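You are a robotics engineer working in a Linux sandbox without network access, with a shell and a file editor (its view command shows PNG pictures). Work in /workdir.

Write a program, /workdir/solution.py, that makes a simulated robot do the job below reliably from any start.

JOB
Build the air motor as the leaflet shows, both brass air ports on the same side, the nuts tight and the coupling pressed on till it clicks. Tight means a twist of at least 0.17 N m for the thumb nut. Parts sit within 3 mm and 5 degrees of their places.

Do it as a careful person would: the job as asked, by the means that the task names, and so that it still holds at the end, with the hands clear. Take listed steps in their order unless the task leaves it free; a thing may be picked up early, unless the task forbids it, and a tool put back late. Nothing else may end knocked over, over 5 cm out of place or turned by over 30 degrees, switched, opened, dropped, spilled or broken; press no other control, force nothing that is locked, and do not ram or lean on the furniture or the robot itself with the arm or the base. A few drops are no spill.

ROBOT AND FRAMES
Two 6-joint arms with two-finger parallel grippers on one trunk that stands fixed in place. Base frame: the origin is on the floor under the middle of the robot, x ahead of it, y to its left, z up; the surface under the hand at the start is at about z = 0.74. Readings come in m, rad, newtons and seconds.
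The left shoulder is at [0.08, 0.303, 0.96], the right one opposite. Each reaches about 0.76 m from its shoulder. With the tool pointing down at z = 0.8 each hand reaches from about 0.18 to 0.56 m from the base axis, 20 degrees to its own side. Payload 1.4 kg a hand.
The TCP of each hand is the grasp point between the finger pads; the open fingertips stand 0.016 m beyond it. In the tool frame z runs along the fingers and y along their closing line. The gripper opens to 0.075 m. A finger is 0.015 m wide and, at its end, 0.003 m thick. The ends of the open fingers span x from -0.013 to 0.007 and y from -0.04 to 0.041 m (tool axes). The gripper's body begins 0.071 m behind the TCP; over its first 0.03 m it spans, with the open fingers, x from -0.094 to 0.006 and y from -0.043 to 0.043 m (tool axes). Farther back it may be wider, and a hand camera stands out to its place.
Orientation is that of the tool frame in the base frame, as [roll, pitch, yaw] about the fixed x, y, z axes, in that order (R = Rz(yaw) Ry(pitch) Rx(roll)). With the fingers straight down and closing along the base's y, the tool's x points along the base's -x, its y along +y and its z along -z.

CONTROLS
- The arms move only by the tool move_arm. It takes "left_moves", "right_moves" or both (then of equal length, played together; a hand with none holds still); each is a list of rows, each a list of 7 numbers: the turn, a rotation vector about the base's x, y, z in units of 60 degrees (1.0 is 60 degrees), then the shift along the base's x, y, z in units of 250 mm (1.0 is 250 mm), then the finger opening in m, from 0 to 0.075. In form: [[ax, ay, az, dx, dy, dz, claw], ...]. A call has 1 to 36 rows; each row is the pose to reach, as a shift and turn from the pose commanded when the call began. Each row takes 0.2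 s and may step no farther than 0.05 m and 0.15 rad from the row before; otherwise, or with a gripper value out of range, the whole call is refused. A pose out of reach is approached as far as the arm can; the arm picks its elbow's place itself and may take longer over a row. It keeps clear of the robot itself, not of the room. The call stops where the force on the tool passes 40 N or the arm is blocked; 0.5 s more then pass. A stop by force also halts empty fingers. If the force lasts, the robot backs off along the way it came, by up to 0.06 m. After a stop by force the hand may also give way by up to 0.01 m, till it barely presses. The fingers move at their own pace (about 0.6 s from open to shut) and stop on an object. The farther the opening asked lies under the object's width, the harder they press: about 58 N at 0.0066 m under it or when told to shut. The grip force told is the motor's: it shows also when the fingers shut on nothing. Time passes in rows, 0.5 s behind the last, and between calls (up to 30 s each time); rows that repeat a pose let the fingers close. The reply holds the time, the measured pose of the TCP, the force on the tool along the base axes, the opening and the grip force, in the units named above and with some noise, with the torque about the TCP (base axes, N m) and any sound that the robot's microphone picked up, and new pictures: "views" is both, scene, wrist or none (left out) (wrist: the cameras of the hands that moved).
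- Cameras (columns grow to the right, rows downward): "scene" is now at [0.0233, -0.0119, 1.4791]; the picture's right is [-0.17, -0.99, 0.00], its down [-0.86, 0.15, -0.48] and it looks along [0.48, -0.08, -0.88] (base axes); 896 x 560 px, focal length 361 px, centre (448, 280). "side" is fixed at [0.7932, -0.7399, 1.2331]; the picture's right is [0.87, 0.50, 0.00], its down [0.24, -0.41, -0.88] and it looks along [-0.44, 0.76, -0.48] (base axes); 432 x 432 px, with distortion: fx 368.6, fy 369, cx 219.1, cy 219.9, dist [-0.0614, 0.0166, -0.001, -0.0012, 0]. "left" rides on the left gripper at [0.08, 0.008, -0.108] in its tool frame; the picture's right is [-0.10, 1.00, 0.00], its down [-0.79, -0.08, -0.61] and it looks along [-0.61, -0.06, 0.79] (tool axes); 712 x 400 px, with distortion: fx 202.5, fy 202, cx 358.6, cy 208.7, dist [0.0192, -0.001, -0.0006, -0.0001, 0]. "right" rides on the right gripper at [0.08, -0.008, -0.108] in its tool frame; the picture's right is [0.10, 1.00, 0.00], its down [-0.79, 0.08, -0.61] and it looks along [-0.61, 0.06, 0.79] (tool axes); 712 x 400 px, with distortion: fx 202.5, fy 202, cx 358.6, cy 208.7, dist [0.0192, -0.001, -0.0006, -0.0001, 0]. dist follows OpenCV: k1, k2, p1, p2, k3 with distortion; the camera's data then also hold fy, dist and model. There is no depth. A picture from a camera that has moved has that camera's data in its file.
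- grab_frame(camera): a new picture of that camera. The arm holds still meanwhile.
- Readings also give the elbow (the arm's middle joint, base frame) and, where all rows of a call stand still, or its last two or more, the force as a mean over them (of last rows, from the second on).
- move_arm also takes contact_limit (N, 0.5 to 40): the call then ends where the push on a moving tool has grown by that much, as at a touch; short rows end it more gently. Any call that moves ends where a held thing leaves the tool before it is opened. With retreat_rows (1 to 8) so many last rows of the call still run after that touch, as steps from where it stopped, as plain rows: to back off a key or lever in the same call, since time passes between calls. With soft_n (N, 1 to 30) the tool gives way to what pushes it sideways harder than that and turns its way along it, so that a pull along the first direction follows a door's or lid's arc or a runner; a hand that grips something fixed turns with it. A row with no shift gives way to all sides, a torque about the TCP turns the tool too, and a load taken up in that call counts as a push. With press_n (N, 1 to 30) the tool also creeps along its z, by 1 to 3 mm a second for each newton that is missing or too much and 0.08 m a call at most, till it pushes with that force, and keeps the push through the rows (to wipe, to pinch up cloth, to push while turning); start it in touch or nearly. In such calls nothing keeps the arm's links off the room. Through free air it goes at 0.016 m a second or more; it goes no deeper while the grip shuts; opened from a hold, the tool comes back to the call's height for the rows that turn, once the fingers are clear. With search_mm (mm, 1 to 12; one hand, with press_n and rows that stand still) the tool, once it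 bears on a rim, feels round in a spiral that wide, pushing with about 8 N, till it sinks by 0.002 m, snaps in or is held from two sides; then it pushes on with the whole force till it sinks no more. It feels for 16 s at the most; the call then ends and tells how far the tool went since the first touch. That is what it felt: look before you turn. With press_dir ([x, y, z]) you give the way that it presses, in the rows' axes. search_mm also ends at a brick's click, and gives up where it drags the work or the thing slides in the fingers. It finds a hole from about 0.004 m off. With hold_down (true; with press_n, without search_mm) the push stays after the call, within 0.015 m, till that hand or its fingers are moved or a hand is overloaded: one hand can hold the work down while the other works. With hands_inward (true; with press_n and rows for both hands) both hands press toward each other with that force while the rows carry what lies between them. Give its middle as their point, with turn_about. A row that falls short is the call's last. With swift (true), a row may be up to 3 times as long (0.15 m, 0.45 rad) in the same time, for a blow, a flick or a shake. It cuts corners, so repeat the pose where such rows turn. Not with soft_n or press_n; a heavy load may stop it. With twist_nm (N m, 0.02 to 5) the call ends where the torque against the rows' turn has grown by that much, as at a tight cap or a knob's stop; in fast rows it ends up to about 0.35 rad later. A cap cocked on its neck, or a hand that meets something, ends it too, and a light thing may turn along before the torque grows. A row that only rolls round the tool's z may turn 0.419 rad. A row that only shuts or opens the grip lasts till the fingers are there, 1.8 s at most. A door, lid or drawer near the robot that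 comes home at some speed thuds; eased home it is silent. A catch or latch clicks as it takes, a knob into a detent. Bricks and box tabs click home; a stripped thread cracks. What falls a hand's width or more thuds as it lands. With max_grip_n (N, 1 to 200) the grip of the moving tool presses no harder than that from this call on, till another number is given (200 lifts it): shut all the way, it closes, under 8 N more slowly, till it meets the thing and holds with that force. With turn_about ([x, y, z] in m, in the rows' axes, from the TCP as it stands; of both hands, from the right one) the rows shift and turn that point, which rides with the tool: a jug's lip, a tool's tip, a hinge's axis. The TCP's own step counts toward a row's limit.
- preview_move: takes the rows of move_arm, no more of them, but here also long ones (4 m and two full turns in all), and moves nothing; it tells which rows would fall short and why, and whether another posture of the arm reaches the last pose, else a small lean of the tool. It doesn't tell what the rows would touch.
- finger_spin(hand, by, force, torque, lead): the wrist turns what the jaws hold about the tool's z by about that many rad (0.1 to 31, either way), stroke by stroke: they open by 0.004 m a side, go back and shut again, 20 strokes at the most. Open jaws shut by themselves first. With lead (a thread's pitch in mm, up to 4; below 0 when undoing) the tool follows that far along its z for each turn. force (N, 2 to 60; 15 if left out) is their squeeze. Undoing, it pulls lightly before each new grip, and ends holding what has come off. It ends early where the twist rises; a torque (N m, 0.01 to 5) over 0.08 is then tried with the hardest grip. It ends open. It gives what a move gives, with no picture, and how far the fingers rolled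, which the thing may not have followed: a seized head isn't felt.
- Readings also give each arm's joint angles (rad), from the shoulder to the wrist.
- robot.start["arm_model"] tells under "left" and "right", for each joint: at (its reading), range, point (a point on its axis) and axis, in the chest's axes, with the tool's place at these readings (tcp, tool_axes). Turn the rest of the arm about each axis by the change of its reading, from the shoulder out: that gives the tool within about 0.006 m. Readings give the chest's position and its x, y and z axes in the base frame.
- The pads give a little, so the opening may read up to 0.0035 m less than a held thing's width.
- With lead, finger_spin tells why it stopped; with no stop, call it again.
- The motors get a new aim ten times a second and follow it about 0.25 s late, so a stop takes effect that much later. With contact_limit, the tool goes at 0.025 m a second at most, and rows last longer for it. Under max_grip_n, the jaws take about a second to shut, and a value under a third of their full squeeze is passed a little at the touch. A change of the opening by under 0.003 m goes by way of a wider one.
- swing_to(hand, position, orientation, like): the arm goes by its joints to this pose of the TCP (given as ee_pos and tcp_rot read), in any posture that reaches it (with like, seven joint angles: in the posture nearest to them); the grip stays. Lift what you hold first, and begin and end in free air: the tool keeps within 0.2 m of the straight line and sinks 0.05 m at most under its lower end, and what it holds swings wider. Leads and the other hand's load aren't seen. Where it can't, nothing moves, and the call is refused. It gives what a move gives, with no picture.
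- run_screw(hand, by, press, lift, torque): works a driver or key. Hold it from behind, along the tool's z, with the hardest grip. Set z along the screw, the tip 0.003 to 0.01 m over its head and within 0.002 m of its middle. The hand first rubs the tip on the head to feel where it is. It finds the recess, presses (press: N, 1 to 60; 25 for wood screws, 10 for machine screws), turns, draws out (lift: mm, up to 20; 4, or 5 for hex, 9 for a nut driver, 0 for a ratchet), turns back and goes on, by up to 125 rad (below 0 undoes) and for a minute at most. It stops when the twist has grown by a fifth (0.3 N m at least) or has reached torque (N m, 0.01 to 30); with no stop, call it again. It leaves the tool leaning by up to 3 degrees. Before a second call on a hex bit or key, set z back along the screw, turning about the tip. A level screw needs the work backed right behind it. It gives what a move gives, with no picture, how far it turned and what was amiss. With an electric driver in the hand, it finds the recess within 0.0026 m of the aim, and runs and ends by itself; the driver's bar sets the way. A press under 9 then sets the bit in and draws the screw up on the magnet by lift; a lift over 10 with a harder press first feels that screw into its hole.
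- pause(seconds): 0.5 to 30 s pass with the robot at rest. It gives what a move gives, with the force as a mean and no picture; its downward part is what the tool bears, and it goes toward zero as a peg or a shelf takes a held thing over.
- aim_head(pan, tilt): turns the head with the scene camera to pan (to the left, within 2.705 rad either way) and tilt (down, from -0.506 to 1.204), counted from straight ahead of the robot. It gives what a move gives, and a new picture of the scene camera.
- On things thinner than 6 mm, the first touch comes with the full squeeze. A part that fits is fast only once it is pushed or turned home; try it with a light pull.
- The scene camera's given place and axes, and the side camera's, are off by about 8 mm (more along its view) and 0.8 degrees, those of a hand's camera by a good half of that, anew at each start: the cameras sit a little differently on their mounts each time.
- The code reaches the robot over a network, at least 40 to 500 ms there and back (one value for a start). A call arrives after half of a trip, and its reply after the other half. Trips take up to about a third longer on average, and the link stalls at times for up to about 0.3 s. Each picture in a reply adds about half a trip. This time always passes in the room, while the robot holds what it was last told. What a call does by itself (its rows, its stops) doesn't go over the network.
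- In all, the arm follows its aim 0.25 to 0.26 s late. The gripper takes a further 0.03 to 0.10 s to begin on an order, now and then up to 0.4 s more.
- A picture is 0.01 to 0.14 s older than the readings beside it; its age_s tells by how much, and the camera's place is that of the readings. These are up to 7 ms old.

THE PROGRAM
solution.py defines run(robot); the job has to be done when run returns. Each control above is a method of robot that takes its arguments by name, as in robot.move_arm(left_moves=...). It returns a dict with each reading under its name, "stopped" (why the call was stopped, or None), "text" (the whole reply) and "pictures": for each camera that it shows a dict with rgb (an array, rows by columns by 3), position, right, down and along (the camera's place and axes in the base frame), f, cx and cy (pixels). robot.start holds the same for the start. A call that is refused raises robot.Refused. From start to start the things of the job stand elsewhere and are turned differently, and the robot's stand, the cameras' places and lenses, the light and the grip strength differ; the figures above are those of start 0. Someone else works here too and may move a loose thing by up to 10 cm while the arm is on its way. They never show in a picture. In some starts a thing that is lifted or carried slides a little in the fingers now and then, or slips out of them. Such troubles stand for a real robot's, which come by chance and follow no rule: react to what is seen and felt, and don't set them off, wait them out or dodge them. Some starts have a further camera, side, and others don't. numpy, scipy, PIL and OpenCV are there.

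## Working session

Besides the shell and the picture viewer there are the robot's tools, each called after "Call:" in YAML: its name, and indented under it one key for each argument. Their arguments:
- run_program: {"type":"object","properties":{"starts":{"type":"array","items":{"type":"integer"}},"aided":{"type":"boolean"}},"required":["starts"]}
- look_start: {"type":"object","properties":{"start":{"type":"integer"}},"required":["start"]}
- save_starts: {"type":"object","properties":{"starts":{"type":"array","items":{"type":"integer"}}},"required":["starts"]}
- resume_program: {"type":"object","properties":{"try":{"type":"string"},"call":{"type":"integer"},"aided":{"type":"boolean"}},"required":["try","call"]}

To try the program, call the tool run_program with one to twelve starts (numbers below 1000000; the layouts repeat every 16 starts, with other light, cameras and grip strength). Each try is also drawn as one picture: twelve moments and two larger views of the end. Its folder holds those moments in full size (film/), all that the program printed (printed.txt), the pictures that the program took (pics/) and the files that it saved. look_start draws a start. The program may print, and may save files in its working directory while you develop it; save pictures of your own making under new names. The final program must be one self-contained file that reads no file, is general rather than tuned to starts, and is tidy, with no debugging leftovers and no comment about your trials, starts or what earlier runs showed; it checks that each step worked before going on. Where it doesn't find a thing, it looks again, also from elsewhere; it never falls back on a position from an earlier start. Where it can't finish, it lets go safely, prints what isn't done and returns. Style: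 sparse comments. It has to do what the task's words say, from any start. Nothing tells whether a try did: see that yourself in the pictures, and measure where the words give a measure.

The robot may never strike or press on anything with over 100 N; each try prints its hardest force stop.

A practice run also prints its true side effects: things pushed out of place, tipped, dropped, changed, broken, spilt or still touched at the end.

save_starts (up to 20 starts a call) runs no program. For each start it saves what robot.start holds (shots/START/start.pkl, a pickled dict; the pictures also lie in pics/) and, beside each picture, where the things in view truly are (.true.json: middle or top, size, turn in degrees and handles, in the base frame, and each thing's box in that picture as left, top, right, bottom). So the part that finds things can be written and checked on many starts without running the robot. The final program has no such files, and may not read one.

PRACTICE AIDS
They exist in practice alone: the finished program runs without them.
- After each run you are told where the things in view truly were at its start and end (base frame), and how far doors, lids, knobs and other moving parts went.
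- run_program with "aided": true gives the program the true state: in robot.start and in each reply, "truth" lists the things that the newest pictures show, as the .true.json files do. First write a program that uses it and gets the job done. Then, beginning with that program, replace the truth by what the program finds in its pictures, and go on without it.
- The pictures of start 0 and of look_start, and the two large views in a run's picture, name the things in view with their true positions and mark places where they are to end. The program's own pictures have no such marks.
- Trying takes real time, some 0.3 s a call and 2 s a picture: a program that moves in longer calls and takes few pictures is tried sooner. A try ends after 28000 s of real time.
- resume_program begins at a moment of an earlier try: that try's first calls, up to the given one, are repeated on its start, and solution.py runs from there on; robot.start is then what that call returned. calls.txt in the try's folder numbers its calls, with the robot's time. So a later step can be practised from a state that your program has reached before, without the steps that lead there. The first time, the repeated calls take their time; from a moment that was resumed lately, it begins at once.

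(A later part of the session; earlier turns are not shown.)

Call:
run_program:
  starts: [49,50,51,52,53,54,55,56,57,58,59,63]
  aided: true

```text
start 49: the program ran to its end; ended at 948 s after 500 calls; force stops 0; side effects: none; picture: runs/038_start49/film.png
truly, at the start (base frame, m): motor base middle [0.563, 0.148, 0.781], turned -137.0 degrees; motor cylinder middle [0.368, 0.055, 0.76], turned -166.0 degrees; slotted rotor middle [0.362, 0.214, 0.779], turned 114.0 degrees; end plate middle [0.439, -0.362, 0.747], turned 23.0 degrees; ball bearing middle [0.522, 0.313, 0.765], turned -82.0 degrees; ball bearing middle [0.525, 0.245, 0.77], turned -90.0 degrees; fibre vane middle [0.52, -0.05, 0.765], turned 0.0 degrees; fibre vane middle [0.52, -0.09, 0.765], turned 0.0 degrees; fibre vane middle [0.52, -0.13, 0.765], turned 0.0 degrees; fibre vane middle [0.52, -0.17, 0.765], turned 0.0 degrees; thumb nut middle [0.53, 0.041, 0.753], turned -114.0 degrees; thumb nut middle [0.41, -0.084, 0.753], turned -117.0 degrees; drive coupling middle [0.631, 0.292, 0.756], turned 84.0 degrees
truly, at the end (base frame, m): motor base middle [0.347, -0.04, 0.781], turned 92.0 degrees; motor cylinder middle [0.347, -0.04, 0.776], turned -89.0 degrees; slotted rotor middle [0.346, -0.04, 0.786], turned 92.0 degrees; end plate middle [0.342, -0.322, 0.747], turned 30.0 degrees; ball bearing middle [0.522, 0.313, 0.765], turned -82.0 degrees; ball bearing middle [0.346, -0.04, 0.752], turned 121.0 degrees; fibre vane middle [0.52, -0.05, 0.765], turned 0.0 degrees; fibre vane middle [0.52, -0.09, 0.765], turned 0.0 degrees; fibre vane middle [0.52, -0.13, 0.765], turned 0.0 degrees; fibre vane middle [0.52, -0.17, 0.765], turned 0.0 degrees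; thumb nut middle [0.53, 0.041, 0.753], turned -114.0 degrees; thumb nut middle [0.361, -0.202, 0.753], turned -120.0 degrees; drive coupling middle [0.358, 0.197, 0.756], turned 6.0 degrees
ok placing the base
ok the lower bearing
ok the cylinder
ok slide
ok the rotor
ok nut
ok coupling
ok plate

start 50: the program ran to its end; ended at 829 s after 453 calls; force stops 0; side effects: none; picture: runs/038_start50/film.png
truly, at the start (base frame, m): motor base middle [0.485, 0.132, 0.781], turned -140.0 degrees; motor cylinder middle [0.543, 0.45, 0.76], turned -132.0 degrees; slotted rotor middle [0.581, 0.177, 0.779], turned -74.0 degrees; end plate middle [0.333, 0.025, 0.747], turned -19.0 degrees; ball bearing middle [0.525, 0.295, 0.77], turned -90.0 degrees; ball bearing middle [0.525, 0.245, 0.77], turned -90.0 degrees; fibre vane middle [0.52, -0.05, 0.765], turned 0.0 degrees; fibre vane middle [0.52, -0.09, 0.765], turned 0.0 degrees; fibre vane middle [0.52, -0.13, 0.765], turned 0.0 degrees; fibre vane middle [0.52, -0.17, 0.765], turned 0.0 degrees; thumb nut middle [0.632, 0.02, 0.753], turned 140.0 degrees; thumb nut middle [0.351, -0.122, 0.753], turned 20.0 degrees; drive coupling middle [0.607, 0.295, 0.756], turned -59.0 degrees
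truly, at the end (base frame, m): motor base middle [0.343, 0.005, 0.781], turned 90.0 degrees; motor cylinder middle [0.2, 0.403, 0.76], turned -67.0 degrees; slotted rotor middle [0.302, 0.304, 0.779], turned -30.0 degrees; end plate middle [0.362, 0.184, 0.747], turned 30.0 degrees; ball bearing middle [0.525, 0.295, 0.77], turned -90.0 degrees; ball bearing middle [0.342, 0.005, 0.752], turned -135.0 degrees; fibre vane middle [0.52, -0.05, 0.765], turned 0.0 degrees; fibre vane middle [0.52, -0.09, 0.765], turned 0.0 degrees; fibre vane middle [0.52, -0.13, 0.765], turned 0.0 degrees; fibre vane middle [0.52, -0.17, 0.765], turned 0.0 degrees; thumb nut middle [0.632, 0.02, 0.753], turned 140.0 degrees; thumb nut middle [0.362, -0.195, 0.753], turned -164.0 degrees; drive coupling middle [0.401, 0.304, 0.756], turned 32.0 degrees
ok placing the base
ok the lower bearing
FAILED the cylinder Trouble('a pose is out of reach')
ok none
ok rotor
ok nut
ok coupling
ok plate

start 51: the program ran to its end; ended at 782 s after 452 calls; force stops 0; side effects: none; picture: runs/038_start51/film.png
truly, at the start (base frame, m): motor base middle [0.469, 0.176, 0.781], turned -123.0 degrees; motor cylinder middle [0.357, 0.1, 0.76], turned 72.0 degrees; slotted rotor middle [0.384, 0.301, 0.779], turned 124.0 degrees; end plate middle [0.501, -0.305, 0.747], turned -34.0 degrees; ball bearing middle [0.569, 0.261, 0.765], turned -87.0 degrees; ball bearing middle [0.575, 0.195, 0.77], turned -90.0 degrees; fibre vane middle [0.57, -0.1, 0.765], turned 0.0 degrees; fibre vane middle [0.57, -0.14, 0.765], turned 0.0 degrees; fibre vane middle [0.57, -0.18, 0.765], turned 0.0 degrees; fibre vane middle [0.57, -0.22, 0.765], turned 0.0 degrees; thumb nut middle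 [0.411, -0.13, 0.753], turned 176.0 degrees; thumb nut middle [0.505, -0.138, 0.753], turned -20.0 degrees; drive coupling middle [0.759, 0.297, 0.756], turned 156.0 degrees
truly, at the end (base frame, m): motor base middle [0.344, -0.012, 0.781], turned 92.0 degrees; motor cylinder middle [0.344, -0.012, 0.776], turned 92.0 degrees; slotted rotor middle [0.342, -0.012, 0.786], turned 92.0 degrees; end plate middle [0.382, -0.311, 0.747], turned -150.0 degrees; ball bearing middle [0.569, 0.261, 0.765], turned -87.0 degrees; ball bearing middle [0.342, -0.012, 0.752], turned -166.0 degrees; fibre vane middle [0.57, -0.1, 0.765], turned 0.0 degrees; fibre vane middle [0.57, -0.14, 0.765], turned 0.0 degrees; fibre vane middle [0.57, -0.18, 0.765], turned 0.0 degrees; fibre vane middle [0.57, -0.22, 0.765], turned 0.0 degrees; thumb nut middle [0.359, -0.192, 0.753], turned 160.0 degrees; thumb nut middle [0.505, -0.138, 0.753], turned -20.0 degrees; drive coupling middle [0.357, 0.207, 0.756], turned 108.0 degrees
ok placing the base
ok the lower bearing
ok the cylinder
ok slide
ok the rotor
ok nut
ok coupling
ok plate

start 52: the program ran to its end; ended at 740 s after 446 calls; force stops 0; side effects: none; picture: runs/038_start52/film.png
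truly, at the start (base frame, m): motor base middle [0.547, 0.023, 0.781], turned 19.0 degrees; motor cylinder middle [0.367, 0.156, 0.76], turned -72.0 degrees; slotted rotor middle [0.381, 0.283, 0.779], turned 139.0 degrees; end plate middle [0.427, -0.051, 0.747], turned -164.0 degrees; ball bearing middle [0.525, 0.194, 0.77], turned -98.0 degrees; ball bearing middle [0.525, 0.145, 0.77], turned -90.0 degrees; fibre vane middle [0.52, -0.15, 0.765], turned 0.0 degrees; fibre vane middle [0.52, -0.19, 0.765], turned 0.0 degrees; fibre vane middle [0.52, -0.23, 0.765], turned 0.0 degrees; fibre vane middle [0.52, -0.27, 0.765], turned 0.0 degrees; thumb nut middle [0.436, -0.251, 0.753], turned -169.0 degrees; thumb nut middle [0.267, -0.066, 0.753], turned -32.0 degrees; drive coupling middle [0.41, 0.346, 0.756], turned 3.0 degrees
truly, at the end (base frame, m): motor base middle [0.347, 0.002, 0.781], turned 91.0 degrees; motor cylinder middle [0.347, 0.002, 0.776], turned 90.0 degrees; slotted rotor middle [0.345, 0.002, 0.786], turned 61.0 degrees; end plate middle [0.324, -0.319, 0.747], turned 166.0 degrees; ball bearing middle [0.525, 0.194, 0.77], turned -98.0 degrees; ball bearing middle [0.345, 0.002, 0.752], turned -137.0 degrees; fibre vane middle [0.52, -0.15, 0.765], turned 0.0 degrees; fibre vane middle [0.52, -0.19, 0.765], turned 0.0 degrees; fibre vane middle [0.52, -0.23, 0.765], turned 0.0 degrees; fibre vane middle [0.52, -0.27, 0.765], turned 0.0 degrees; thumb nut middle [0.436, -0.251, 0.753], turned -169.0 degrees; thumb nut middle [0.36, -0.199, 0.753], turned -92.0 degrees; drive coupling middle [0.358, 0.201, 0.756], turned 3.0 degrees
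ok placing the base
ok the lower bearing
ok the cylinder
ok slide
ok the rotor
ok nut
ok coupling
ok plate

start 53: the program ran to its end; ended at 1369 s after 670 calls; force stops 0; side effects: none; picture: runs/038_start53/film.png
truly, at the start (base frame, m): motor base middle [0.408, 0.246, 0.781], turned 79.0 degrees; motor cylinder middle [0.303, 0.403, 0.76], turned -7.0 degrees; slotted rotor middle [0.26, 0.231, 0.779], turned -134.0 degrees; end plate middle [0.334, 0.122, 0.747], turned 117.0 degrees; ball bearing middle [0.521, 0.436, 0.76], turned -100.0 degrees; ball bearing middle [0.525, 0.345, 0.77], turned -90.0 degrees; fibre vane middle [0.52, 0.05, 0.765], turned 0.0 degrees; fibre vane middle [0.52, 0.01, 0.765], turned 0.0 degrees; fibre vane middle [0.52, -0.03, 0.765], turned 0.0 degrees; fibre vane middle [0.52, -0.07, 0.765], turned 0.0 degrees; thumb nut middle [0.575, 0.225, 0.753], turned -76.0 degrees; thumb nut middle [0.604, 0.003, 0.753], turned 15.0 degrees; drive coupling middle [0.587, 0.388, 0.756], turned -66.0 degrees
truly, at the end (base frame, m): motor base middle [0.353, -0.002, 0.781], turned 91.0 degrees; motor cylinder middle [0.353, -0.002, 0.776], turned 91.0 degrees; slotted rotor middle [0.351, -0.002, 0.786], turned 91.0 degrees; end plate middle [0.282, 0.157, 0.747], turned 105.0 degrees; ball bearing middle [0.521, 0.436, 0.76], turned -100.0 degrees; ball bearing middle [0.362, 0.236, 0.744], turned -106.0 degrees; fibre vane middle [0.52, 0.05, 0.765], turned 0.0 degrees; fibre vane middle [0.52, 0.009, 0.765], turned 0.0 degrees; fibre vane middle [0.52, -0.03, 0.765], turned 0.0 degrees; fibre vane middle [0.52, -0.07, 0.765], turned 0.0 degrees; thumb nut middle [0.575, 0.225, 0.753], turned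 -76.0 degrees; thumb nut middle [0.649, -0.036, 0.751], turned 148.0 degrees; drive coupling middle [0.442, 0.177, 0.756], turned 2.0 degrees
ok placing the base
FAILED the lower bearing Trouble('the bearing does not go in')
ok the cylinder
ok slide
ok the rotor
FAILED nut Trouble('no hand can take the nut')
ok coupling
ok plate

start 54: the program ran to its end; ended at 181 s after 57 calls; force stops 0; side effects: none; picture: runs/038_start54/film.png
truly, at the start (base frame, m): motor base middle [0.691, 0.292, 0.781], turned -123.0 degrees; motor cylinder middle [0.451, 0.045, 0.76], turned -160.0 degrees; slotted rotor middle [0.433, 0.223, 0.779], turned 90.0 degrees; end plate middle [0.267, -0.016, 0.747], turned 77.0 degrees; ball bearing middle [0.525, 0.234, 0.76], turned -92.0 degrees; ball bearing middle [0.525, 0.145, 0.77], turned -90.0 degrees; fibre vane middle [0.52, -0.15, 0.765], turned 0.0 degrees; fibre vane middle [0.52, -0.19, 0.765], turned 0.0 degrees; fibre vane middle [0.52, -0.23, 0.765], turned 0.0 degrees; fibre vane middle [0.52, -0.27, 0.765], turned 0.0 degrees; thumb nut middle [0.334, -0.184, 0.753], turned 69.0 degrees; thumb nut middle [0.587, -0.335, 0.753], turned -92.0 degrees; drive coupling middle [0.338, 0.042, 0.756], turned -179.0 degrees
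truly, at the end (base frame, m): motor base middle [0.691, 0.292, 0.781], turned -123.0 degrees; motor cylinder middle [0.451, 0.045, 0.76], turned -160.0 degrees; slotted rotor middle [0.433, 0.223, 0.779], turned 90.0 degrees; end plate middle [0.267, -0.016, 0.747], turned 77.0 degrees; ball bearing middle [0.525, 0.234, 0.76], turned -92.0 degrees; ball bearing middle [0.525, 0.145, 0.77], turned -90.0 degrees; fibre vane middle [0.52, -0.15, 0.765], turned 0.0 degrees; fibre vane middle [0.52, -0.19, 0.765], turned 0.0 degrees; fibre vane middle [0.52, -0.23, 0.765], turned 0.0 degrees; fibre vane middle [0.52, -0.27, 0.765], turned 0.0 degrees; thumb nut middle [0.334, -0.184, 0.753], turned 69.0 degrees; thumb nut middle [0.587, -0.335, 0.753], turned -92.0 degrees; drive coupling middle [0.338, 0.042, 0.756], turned -179.0 degrees
FAILED placing the base Trouble('no hand can take the base')
FAILED the lower bearing Trouble('no hand can take the base')
FAILED the cylinder Trouble('no hand can take the base')
FAILED none Trouble('no hand can take the base')
FAILED rotor Trouble('no hand can take the base')
FAILED nut Trouble('no hand can take the base')
FAILED coupling Trouble('no hand can take the base')
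FAILED plate Trouble('no hand can take the base')

start 55: the program ran to its end; ended at 963 s after 516 calls; force stops 0; side effects: none; picture: runs/038_start55/film.png
truly, at the start (base frame, m): motor base middle [0.504, -0.004, 0.781], turned -161.0 degrees; motor cylinder middle [0.542, 0.105, 0.76], turned -1.0 degrees; slotted rotor middle [0.362, 0.329, 0.779], turned 73.0 degrees; end plate middle [0.409, -0.201, 0.747], turned -102.0 degrees; ball bearing middle [0.524, 0.281, 0.76], turned -89.0 degrees; ball bearing middle [0.525, 0.195, 0.77], turned -90.0 degrees; fibre vane middle [0.52, -0.1, 0.765], turned 0.0 degrees; fibre vane middle [0.52, -0.14, 0.765], turned 0.0 degrees; fibre vane middle [0.52, -0.18, 0.765], turned 0.0 degrees; fibre vane middle [0.52, -0.22, 0.765], turned 0.0 degrees; thumb nut middle [0.477, -0.291, 0.753], turned 66.0 degrees; thumb nut middle [0.617, -0.362, 0.753], turned 103.0 degrees; drive coupling middle [0.686, 0.227, 0.756], turned -179.0 degrees
truly, at the end (base frame, m): motor base middle [0.344, 0.001, 0.781], turned 91.0 degrees; motor cylinder middle [0.344, 0.001, 0.776], turned 91.0 degrees; slotted rotor middle [0.357, 0.199, 0.779], turned -104.0 degrees; end plate middle [0.394, -0.277, 0.747], turned -150.0 degrees; ball bearing middle [0.524, 0.281, 0.76], turned -89.0 degrees; ball bearing middle [0.343, 0.001, 0.752], turned -104.0 degrees; fibre vane middle [0.52, -0.1, 0.765], turned 0.0 degrees; fibre vane middle [0.52, -0.14, 0.765], turned 0.0 degrees; fibre vane middle [0.52, -0.18, 0.765], turned 0.0 degrees; fibre vane middle [0.52, -0.22, 0.765], turned 0.0 degrees; thumb nut middle [0.298, -0.198, 0.753], turned 138.0 degrees; thumb nut middle [0.617, -0.362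, 0.753], turned 103.0 degrees; drive coupling middle [0.276, 0.262, 0.756], turned 153.0 degrees
ok placing the base
ok the lower bearing
ok the cylinder
ok slide
FAILED the rotor Trouble('the rotor is not where it was')
ok nut
ok coupling
ok plate

start 56: the program ran to its end; ended at 1016 s after 546 calls; force stops 0; side effects: none; picture: runs/038_start56/film.png
truly, at the start (base frame, m): motor base middle [0.423, 0.248, 0.781], turned 56.0 degrees; motor cylinder middle [0.426, -0.067, 0.76], turned -51.0 degrees; slotted rotor middle [0.537, 0.116, 0.779], turned -54.0 degrees; end plate middle [0.414, -0.292, 0.747], turned -35.0 degrees; ball bearing middle [0.575, 0.245, 0.77], turned -90.0 degrees; ball bearing middle [0.575, 0.195, 0.77], turned -90.0 degrees; fibre vane middle [0.57, -0.1, 0.765], turned 0.0 degrees; fibre vane middle [0.57, -0.14, 0.765], turned 0.0 degrees; fibre vane middle [0.57, -0.18, 0.765], turned 0.0 degrees; fibre vane middle [0.57, -0.22, 0.765], turned 0.0 degrees; thumb nut middle [0.627, -0.122, 0.753], turned -146.0 degrees; thumb nut middle [0.5, -0.207, 0.753], turned -168.0 degrees; drive coupling middle [0.364, 0.063, 0.756], turned 130.0 degrees
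truly, at the end (base frame, m): motor base middle [0.329, -0.001, 0.781], turned 90.0 degrees; motor cylinder middle [0.329, -0.001, 0.776], turned 90.0 degrees; slotted rotor middle [0.328, -0.001, 0.786], turned 64.0 degrees; end plate middle [0.301, -0.28, 0.747], turned 15.0 degrees; ball bearing middle [0.575, 0.245, 0.77], turned -90.0 degrees; ball bearing middle [0.328, -0.001, 0.752], turned -149.0 degrees; fibre vane middle [0.57, -0.1, 0.765], turned 0.0 degrees; fibre vane middle [0.57, -0.14, 0.765], turned 0.0 degrees; fibre vane middle [0.57, -0.18, 0.765], turned 0.0 degrees; fibre vane middle [0.57, -0.22, 0.765], turned 0.0 degrees; thumb nut middle [0.627, -0.122, 0.753], turned -146.0 degrees; thumb nut middle [0.356, -0.168, 0.752], turned 90.0 degrees; drive coupling middle [0.36, 0.2, 0.756], turned 20.0 degrees
ok placing the base
ok the lower bearing
ok the cylinder
ok slide
ok the rotor
ok nut
ok coupling
ok plate

start 57: the program ran to its end; ended at 878 s after 503 calls; force stops 0; side effects: none; picture: runs/038_start57/film.png
truly, at the start (base frame, m): motor base middle [0.583, -0.276, 0.781], turned 114.0 degrees; motor cylinder middle [0.368, -0.187, 0.76], turned -91.0 degrees; slotted rotor middle [0.589, 0.004, 0.779], turned -167.0 degrees; end plate middle [0.437, -0.417, 0.747], turned 158.0 degrees; ball bearing middle [0.53, 0.114, 0.76], turned -96.0 degrees; ball bearing middle [0.525, 0.045, 0.77], turned -90.0 degrees; fibre vane middle [0.52, -0.25, 0.765], turned 0.0 degrees; fibre vane middle [0.52, -0.29, 0.765], turned 0.0 degrees; fibre vane middle [0.52, -0.33, 0.765], turned 0.0 degrees; fibre vane middle [0.52, -0.37, 0.765], turned 0.0 degrees; thumb nut middle [0.257, -0.292, 0.753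], turned -161.0 degrees; thumb nut middle [0.464, -0.099, 0.753], turned 123.0 degrees; drive coupling middle [0.423, 0.04, 0.756], turned 1.0 degrees
truly, at the end (base frame, m): motor base middle [0.349, 0.001, 0.781], turned 91.0 degrees; motor cylinder middle [0.349, 0.001, 0.776], turned 91.0 degrees; slotted rotor middle [0.347, 0.001, 0.786], turned -89.0 degrees; end plate middle [0.374, -0.253, 0.767], turned -152.0 degrees; ball bearing middle [0.53, 0.114, 0.76], turned -96.0 degrees; ball bearing middle [0.348, 0.001, 0.752], turned 90.0 degrees; fibre vane middle [0.52, -0.25, 0.765], turned 0.0 degrees; fibre vane middle [0.52, -0.29, 0.765], turned 0.0 degrees; fibre vane middle [0.52, -0.33, 0.765], turned 0.0 degrees; fibre vane middle [0.52, -0.37, 0.765], turned 0.0 degrees; thumb nut middle [0.257, -0.292, 0.753], turned -161.0 degrees; thumb nut middle [0.361, -0.201, 0.753], turned 108.0 degrees; drive coupling middle [0.363, 0.198, 0.756], turned -101.0 degrees
ok placing the base
ok the lower bearing
ok the cylinder
ok slide
ok the rotor
ok nut
ok coupling
FAILED plate Trouble('the plate is not where it was')

start 58: the program ran to its end; ended at 802 s after 414 calls; force stops 0; side effects: none; picture: runs/038_start58/film.png
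truly, at the start (base frame, m): motor base middle [0.415, 0.008, 0.781], turned -118.0 degrees; motor cylinder middle [0.325, 0.196, 0.76], turned -126.0 degrees; slotted rotor middle [0.487, 0.294, 0.779], turned -174.0 degrees; end plate middle [0.461, 0.124, 0.747], turned -92.0 degrees; ball bearing middle [0.354, 0.389, 0.76], turned -40.0 degrees; ball bearing middle [0.41, 0.332, 0.77], turned -45.0 degrees; fibre vane middle [0.615, 0.12, 0.765], turned 45.0 degrees; fibre vane middle [0.643, 0.092, 0.765], turned 45.0 degrees; fibre vane middle [0.672, 0.063, 0.765], turned 45.0 degrees; fibre vane middle [0.7, 0.035, 0.765], turned 45.0 degrees; thumb nut middle [0.561, -0.199, 0.753], turned -33.0 degrees; thumb nut middle [0.634, 0.186, 0.753], turned -35.0 degrees; drive coupling middle [0.42, 0.217, 0.756], turned 22.0 degrees; leaflet middle [0.633, 0.397, 0.873], turned -44.0 degrees
truly, at the end (base frame, m): motor base middle [0.343, -0.004, 0.781], turned 92.0 degrees; motor cylinder middle [0.343, -0.004, 0.776], turned 92.0 degrees; slotted rotor middle [0.342, -0.004, 0.786], turned -179.0 degrees; end plate middle [0.457, 0.118, 0.747], turned -179.0 degrees; ball bearing middle [0.354, 0.389, 0.76], turned -40.0 degrees; ball bearing middle [0.342, -0.004, 0.752], turned -136.0 degrees; fibre vane middle [0.615, 0.12, 0.765], turned 45.0 degrees; fibre vane middle [0.643, 0.092, 0.765], turned 45.0 degrees; fibre vane middle [0.672, 0.063, 0.765], turned 45.0 degrees; fibre vane middle [0.7, 0.035, 0.765], turned 45.0 degrees; thumb nut middle [0.397, -0.162, 0.753], turned -48.0 degrees; thumb nut middle [0.634, 0.186, 0.753], turned -35.0 degrees; drive coupling middle [0.354, 0.197, 0.756], turned 22.0 degrees; leaflet middle [0.633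, 0.397, 0.873], turned -44.0 degrees
ok placing the base
ok the lower bearing
ok the cylinder
ok slide
ok the rotor
ok nut
ok coupling
ok plate

start 59: the program ran to its end; ended at 1306 s after 657 calls; force stops 0; side effects: none; picture: runs/038_start59/film.png
truly, at the start (base frame, m): motor base middle [0.386, -0.144, 0.781], turned -15.0 degrees; motor cylinder middle [0.433, 0.088, 0.76], turned -44.0 degrees; slotted rotor middle [0.532, 0.09, 0.779], turned 129.0 degrees; end plate middle [0.609, -0.336, 0.747], turned 78.0 degrees; ball bearing middle [0.523, 0.22, 0.76], turned -80.0 degrees; ball bearing middle [0.527, 0.169, 0.76], turned -87.0 degrees; fibre vane middle [0.52, -0.15, 0.765], turned 0.0 degrees; fibre vane middle [0.52, -0.19, 0.765], turned 0.0 degrees; fibre vane middle [0.52, -0.23, 0.765], turned 0.0 degrees; fibre vane middle [0.52, -0.27, 0.765], turned 0.0 degrees; thumb nut middle [0.364, -0.392, 0.753], turned -43.0 degrees; thumb nut middle [0.472, -0.001, 0.753], turned -87.0 degrees; drive coupling middle [0.341, 0.37, 0.756], turned 110.0 degrees
truly, at the end (base frame, m): motor base middle [0.348, 0.005, 0.781], turned 91.0 degrees; motor cylinder middle [0.348, 0.005, 0.776], turned 91.0 degrees; slotted rotor middle [0.346, 0.005, 0.786], turned -179.0 degrees; end plate middle [0.359, -0.196, 0.747], turned 180.0 degrees; ball bearing middle [0.523, 0.22, 0.76], turned -80.0 degrees; ball bearing middle [0.346, 0.005, 0.752], turned -146.0 degrees; fibre vane middle [0.52, -0.15, 0.765], turned 0.0 degrees; fibre vane middle [0.52, -0.19, 0.765], turned 0.0 degrees; fibre vane middle [0.52, -0.23, 0.765], turned 0.0 degrees; fibre vane middle [0.52, -0.271, 0.766], turned 0.0 degrees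; thumb nut middle [0.364, -0.392, 0.753], turned -43.0 degrees; thumb nut middle [0.358, 0.205, 0.753], turned -72.0 degrees; drive coupling middle [0.278, 0.144, 0.756], turned 124.0 degrees
ok placing the base
ok the lower bearing
ok the cylinder
ok slide
ok the rotor
ok nut
ok coupling
ok plate

start 63: the program ran to its end; ended at 964 s after 463 calls; force stops 0; side effects: none; picture: runs/038_start63/film.png
truly, at the start (base frame, m): motor base middle [0.503, 0.047, 0.781], turned -1.0 degrees; motor cylinder middle [0.39, 0.286, 0.76], turned 170.0 degrees; slotted rotor middle [0.43, 0.401, 0.779], turned -75.0 degrees; end plate middle [0.377, -0.01, 0.747], turned -18.0 degrees; ball bearing middle [0.528, 0.312, 0.765], turned -91.0 degrees; ball bearing middle [0.525, 0.245, 0.77], turned -90.0 degrees; fibre vane middle [0.52, -0.05, 0.765], turned 0.0 degrees; fibre vane middle [0.52, -0.09, 0.765], turned 0.0 degrees; fibre vane middle [0.52, -0.13, 0.765], turned 0.0 degrees; fibre vane middle [0.52, -0.17, 0.765], turned 0.0 degrees; thumb nut middle [0.382, -0.079, 0.753], turned -178.0 degrees; thumb nut middle [0.604, -0.136, 0.753], turned 94.0 degrees; drive coupling middle [0.463, 0.218, 0.756], turned 100.0 degrees
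truly, at the end (base frame, m): motor base middle [0.35, -0.004, 0.781], turned 91.0 degrees; motor cylinder middle [0.35, -0.004, 0.776], turned 91.0 degrees; slotted rotor middle [0.349, -0.003, 0.786], turned -90.0 degrees; end plate middle [0.363, -0.183, 0.747], turned -120.0 degrees; ball bearing middle [0.528, 0.312, 0.765], turned -91.0 degrees; ball bearing middle [0.349, -0.003, 0.752], turned -135.0 degrees; fibre vane middle [0.52, -0.05, 0.765], turned 0.0 degrees; fibre vane middle [0.52, -0.09, 0.765], turned 0.0 degrees; fibre vane middle [0.52, -0.13, 0.765], turned 0.0 degrees; fibre vane middle [0.52, -0.17, 0.765], turned 0.0 degrees; thumb nut middle [0.401, -0.304, 0.753], turned -132.0 degrees; thumb nut middle [0.604, -0.136, 0.753], turned 94.0 degrees; drive coupling middle [0.361, 0.196, 0.756], turned 53.0 degrees
ok placing the base
ok the lower bearing
ok the cylinder
ok slide
ok the rotor
ok nut
ok coupling
ok plate
```

```bash
cd /workdir; head -30 runs/038_start54/dev.log | cut -c1-260; grep -m1 "PICK base" runs/037_start38/dev.log runs/030_start6/dev.log; grep "  base\|  rotor\|  bearing\|  cyl" runs/037_start38/dev.log | head
```

```text
   3    5.6   look h 12.6s plat* 0.85/0.86/0 cyli* 0.89/0.73/0 bear* 0.85/0.55/0 base* 0.81/0.71/0 coup* 0.86/0.37/0 nut* 0.69/0.71/0 nut* 0.86/0.65/0 roto* 0.79/0.51/0 vane* 0.84/0.28/0 bear* 0.85/0.61/0 MISS bearing | dcyl [2.3, -0.6, 4.3, 0.0, 0.3, -0.5] Ec
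   5   20.0   look l 7.6s cyli* 0.87/0.87/1 bear 0.85/0.45/1 nut 0.90/0.85/2 base 0.87/0.53/2 nut 0.88/0.58/1 vane 0.64/0.40/1  | dcyl [7.4, 8.6, -5.1, 1.6, -2.4, -0.0] Ecy[0.7, 2.9, -0.0] z0-40 y1
   8   30.0   look r 1.2s nut* 0.92/0.88/1  | dnut [-10.4, -7.3, -8.1, -0.6, 0.9, -0.8] Enu[4.1, 0.8, 0.0] z0-26
  10   33.6   look r 4.8s bear 0.88/0.40/1 nut 0.88/0.84/0 base 0.56/0.35/0 vane* 0.70/0.44/2  | dvan [-1.5, 3.3, 0.0, 0.8, 0.2, 4.3] 
  10   33.6   look r 2.4s vane* 0.91/0.70/1 vane* 0.92/0.65/0 vane* 0.96/0.62/0 vane* 0.96/0.63/0  | dvan [-0.2, -0.4, 0.1, 0.6, 0.1, -0.1] Eva[2.7, -0.3, 0.7] z6-45 y1 Eva[2.4, -0.1, 0.6] z6-45 y1
  12   39.2   look r 5.2s plat 0.92/0.96/1 cyli 0.90/0.86/3 nut* 0.88/0.85/0 coup 0.88/0.65/0 nut 0.88/0.71/1 bear 0.76/0.18/0  | dnut [1.0, 2.5, -1.3, 0.0, 0.4, 0.2] Enu[0.8, -0.7, 0.0] z0-26
  15   48.8   look l 3.8s plat 0.80/0.89/1 cyli 0.94/0.89/4 bear 0.91/0.44/1 coup* 0.90/0.61/1 nut 0.88/0.71/0  | dcou [0.4, -0.6, 0.0, -0.1, -0.0, -0.1] Eco[-2.3, 0.3, 0.1] z0-32
  17   54.2   look l 3.5s cyli 0.93/0.93/1 bear 0.62/0.52/2 bear 0.75/0.50/0 base 0.88/0.49/1 nut 0.90/0.71/1 bear* 0.86/0.36/8  | dbea [-0.6, -1.9, 0.3, 0.1, -0.0, 0.2] 
  17   54.2   look l 1.9s bear* 0.87/0.36/1  | dbea [-0.1, -0.1, 0.2, 0.0, -0.0, 0.1] 
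  19   59.3   look l 1.3s cyli 0.95/0.90/1 coup 0.90/0.67/1 bear 0.72/0.49/4 bear 0.85/0.44/1 roto* 0.70/0.21/1 nut 0.85/0.59/0  | drot [1.0, 0.2, 0.7, -0.1, 0.0, 0.9] Ero[-2.8, 3.1, -0.5] z0-77 y1
  21   64.4   look l 0.7s base* 0.84/0.52/1  | dbas [0.5, 1.1, 0.5, 0.0, -0.0, 0.1] Eba[-1.4, 4.2, -0.0] z0-82 y-179
  21   64.4   FLIP base -76.82178610358757
  23   68.2   look l 3.0s cyli 0.87/0.93/1 bear 0.75/0.49/1 bear 0.49/0.46/1 base 0.89/0.50/0 nut 0.87/0.68/1 
  23   68.2   look l 0.5s bear* 0.79/0.50/0  | dbea [0.1, -0.0, -0.4, -0.2, 3.5, 0.0] Ebe[-1.9, 3.6, -0.3] z26-34
  25   72.9   look l 3.5s bear 0.76/0.46/2 bear 0.70/0.51/1 roto 0.83/0.31/0 base 0.88/0.45/0 bear 0.81/0.32/4 
  25   72.9   look l 0.3s bear* 0.78/0.46/0  | dbea [0.2, -0.2, 0.1, -4.1, 0.3, 0.0] Ebe[-1.9, 3.5, -0.1] z26-34
  25   72.9   bearing [523.0, 148.2, 765.9] yaw -0.0 lean 4.1
  27   78.3   look l 2.5s bear 0.77/0.44/0 bear 0.58/0.48/0 cyli 0.93/0.93/1 nut 0.90/0.75/0 base 0.89/0.47/2 
  27   78.3   look l 0.8s bear* 0.81/0.52/1  | dbea [-0.4, -1.1, -0.3, -1.8, -0.4, -0.0] Ebe[-0.7, 3.5, -1.9] z16-24
  29   83.3   look l 2.3s bear 0.74/0.50/1 base 0.86/0.51/3 roto 0.74/0.57/3 bear 0.91/0.11/2 
  29   83.3   look l 1.6s bear* 0.75/0.49/0  | dbea [-0.2, -0.5, 0.3, -1.7, -1.3, 0.0] Ebe[-2.4, 3.3, 0.3] z16-24
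  29   83.3   bearing [522.7, 236.9, 756.3] yaw 0.1 lean 4.6
  29   83.3 CHECKPOINT 29 survey
  29   83.3 STEP placing the base
  29   83.3 RELAY
  29   83.3 TROUBLE Trouble('no hand can take the base') 
  29   83.3 CHECKPOINT 29 trouble
  34   93.7   look h 7.2s plat* 0.84/0.85/0 cyli* 0.89/0.73/0 bear* 0.81/0.58/0 bear* 0.79/0.52/0 base* 0.80/0.70/0 coup* 0.83/0.36/0 nut* 0.67/0.70/0 nut* 0.84/0.65/0 roto* 0.80/0.51/0 vane 0.85/0.28/0 bear 0.84/0.59/0 vane* 0.86/0.28/0 vane* 0.87/0.34/0 vane
  34   93.7 RELAY
  34   93.7 TROUBLE Trouble('no hand can take the base') 
runs/037_start38/dev.log:  29   76.9 PICK base left 3.83 [683.1, 291.5, 760.0] yaw -156.1 lean 141.8 [363.6, -34.4, 760.1] yaw 57.0 lean 142.0
  25   66.4   bearing [522.5, 146.4, 766.1] yaw 0.0 lean 3.6
  29   76.9   bearing [522.3, 235.2, 756.2] yaw 0.0 lean 1.8
  29   76.9     cylinder [450.1, 44.4, 740.0] yaw -160.0 lean 0.2 port 286 Ecy[-1.5, 0.7, -0.0] z0-40 y0
  29   76.9     bearing [522.3, 235.3, 756.0] yaw 0.0 lean 0.0 port 0 Ebe[-2.7, 1.3, 0.0] z16-24
  29   76.9     bearing [522.7, 146.6, 766.0] yaw 0.1 lean 0.0 port 0 Ebe[-2.3, 1.6, 0.0] z26-34
  29   76.9     bearing rack [522.4, 201.9, 740.0] yaw 0.4 lean 0.1 port 0 
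  29   76.9     base [689.3, 294.3, 740.0] yaw -122.9 lean 0.3 port 134 Eba[-3.0, 3.0, -0.0] z0-82 y0
  29   76.9     rotor [430.7, 225.0, 739.9] yaw 0.7 lean 0.3 port 0 Ero[-2.4, 1.8, -0.5] z0-77 y1
 216  384.1   rotor [0.0, 0.2, 7.4] yaw 178.3 lean 0.1
 260  459.8   rotor [-0.0, 0.3, 7.4] yaw -90.6 lean 0.3
```

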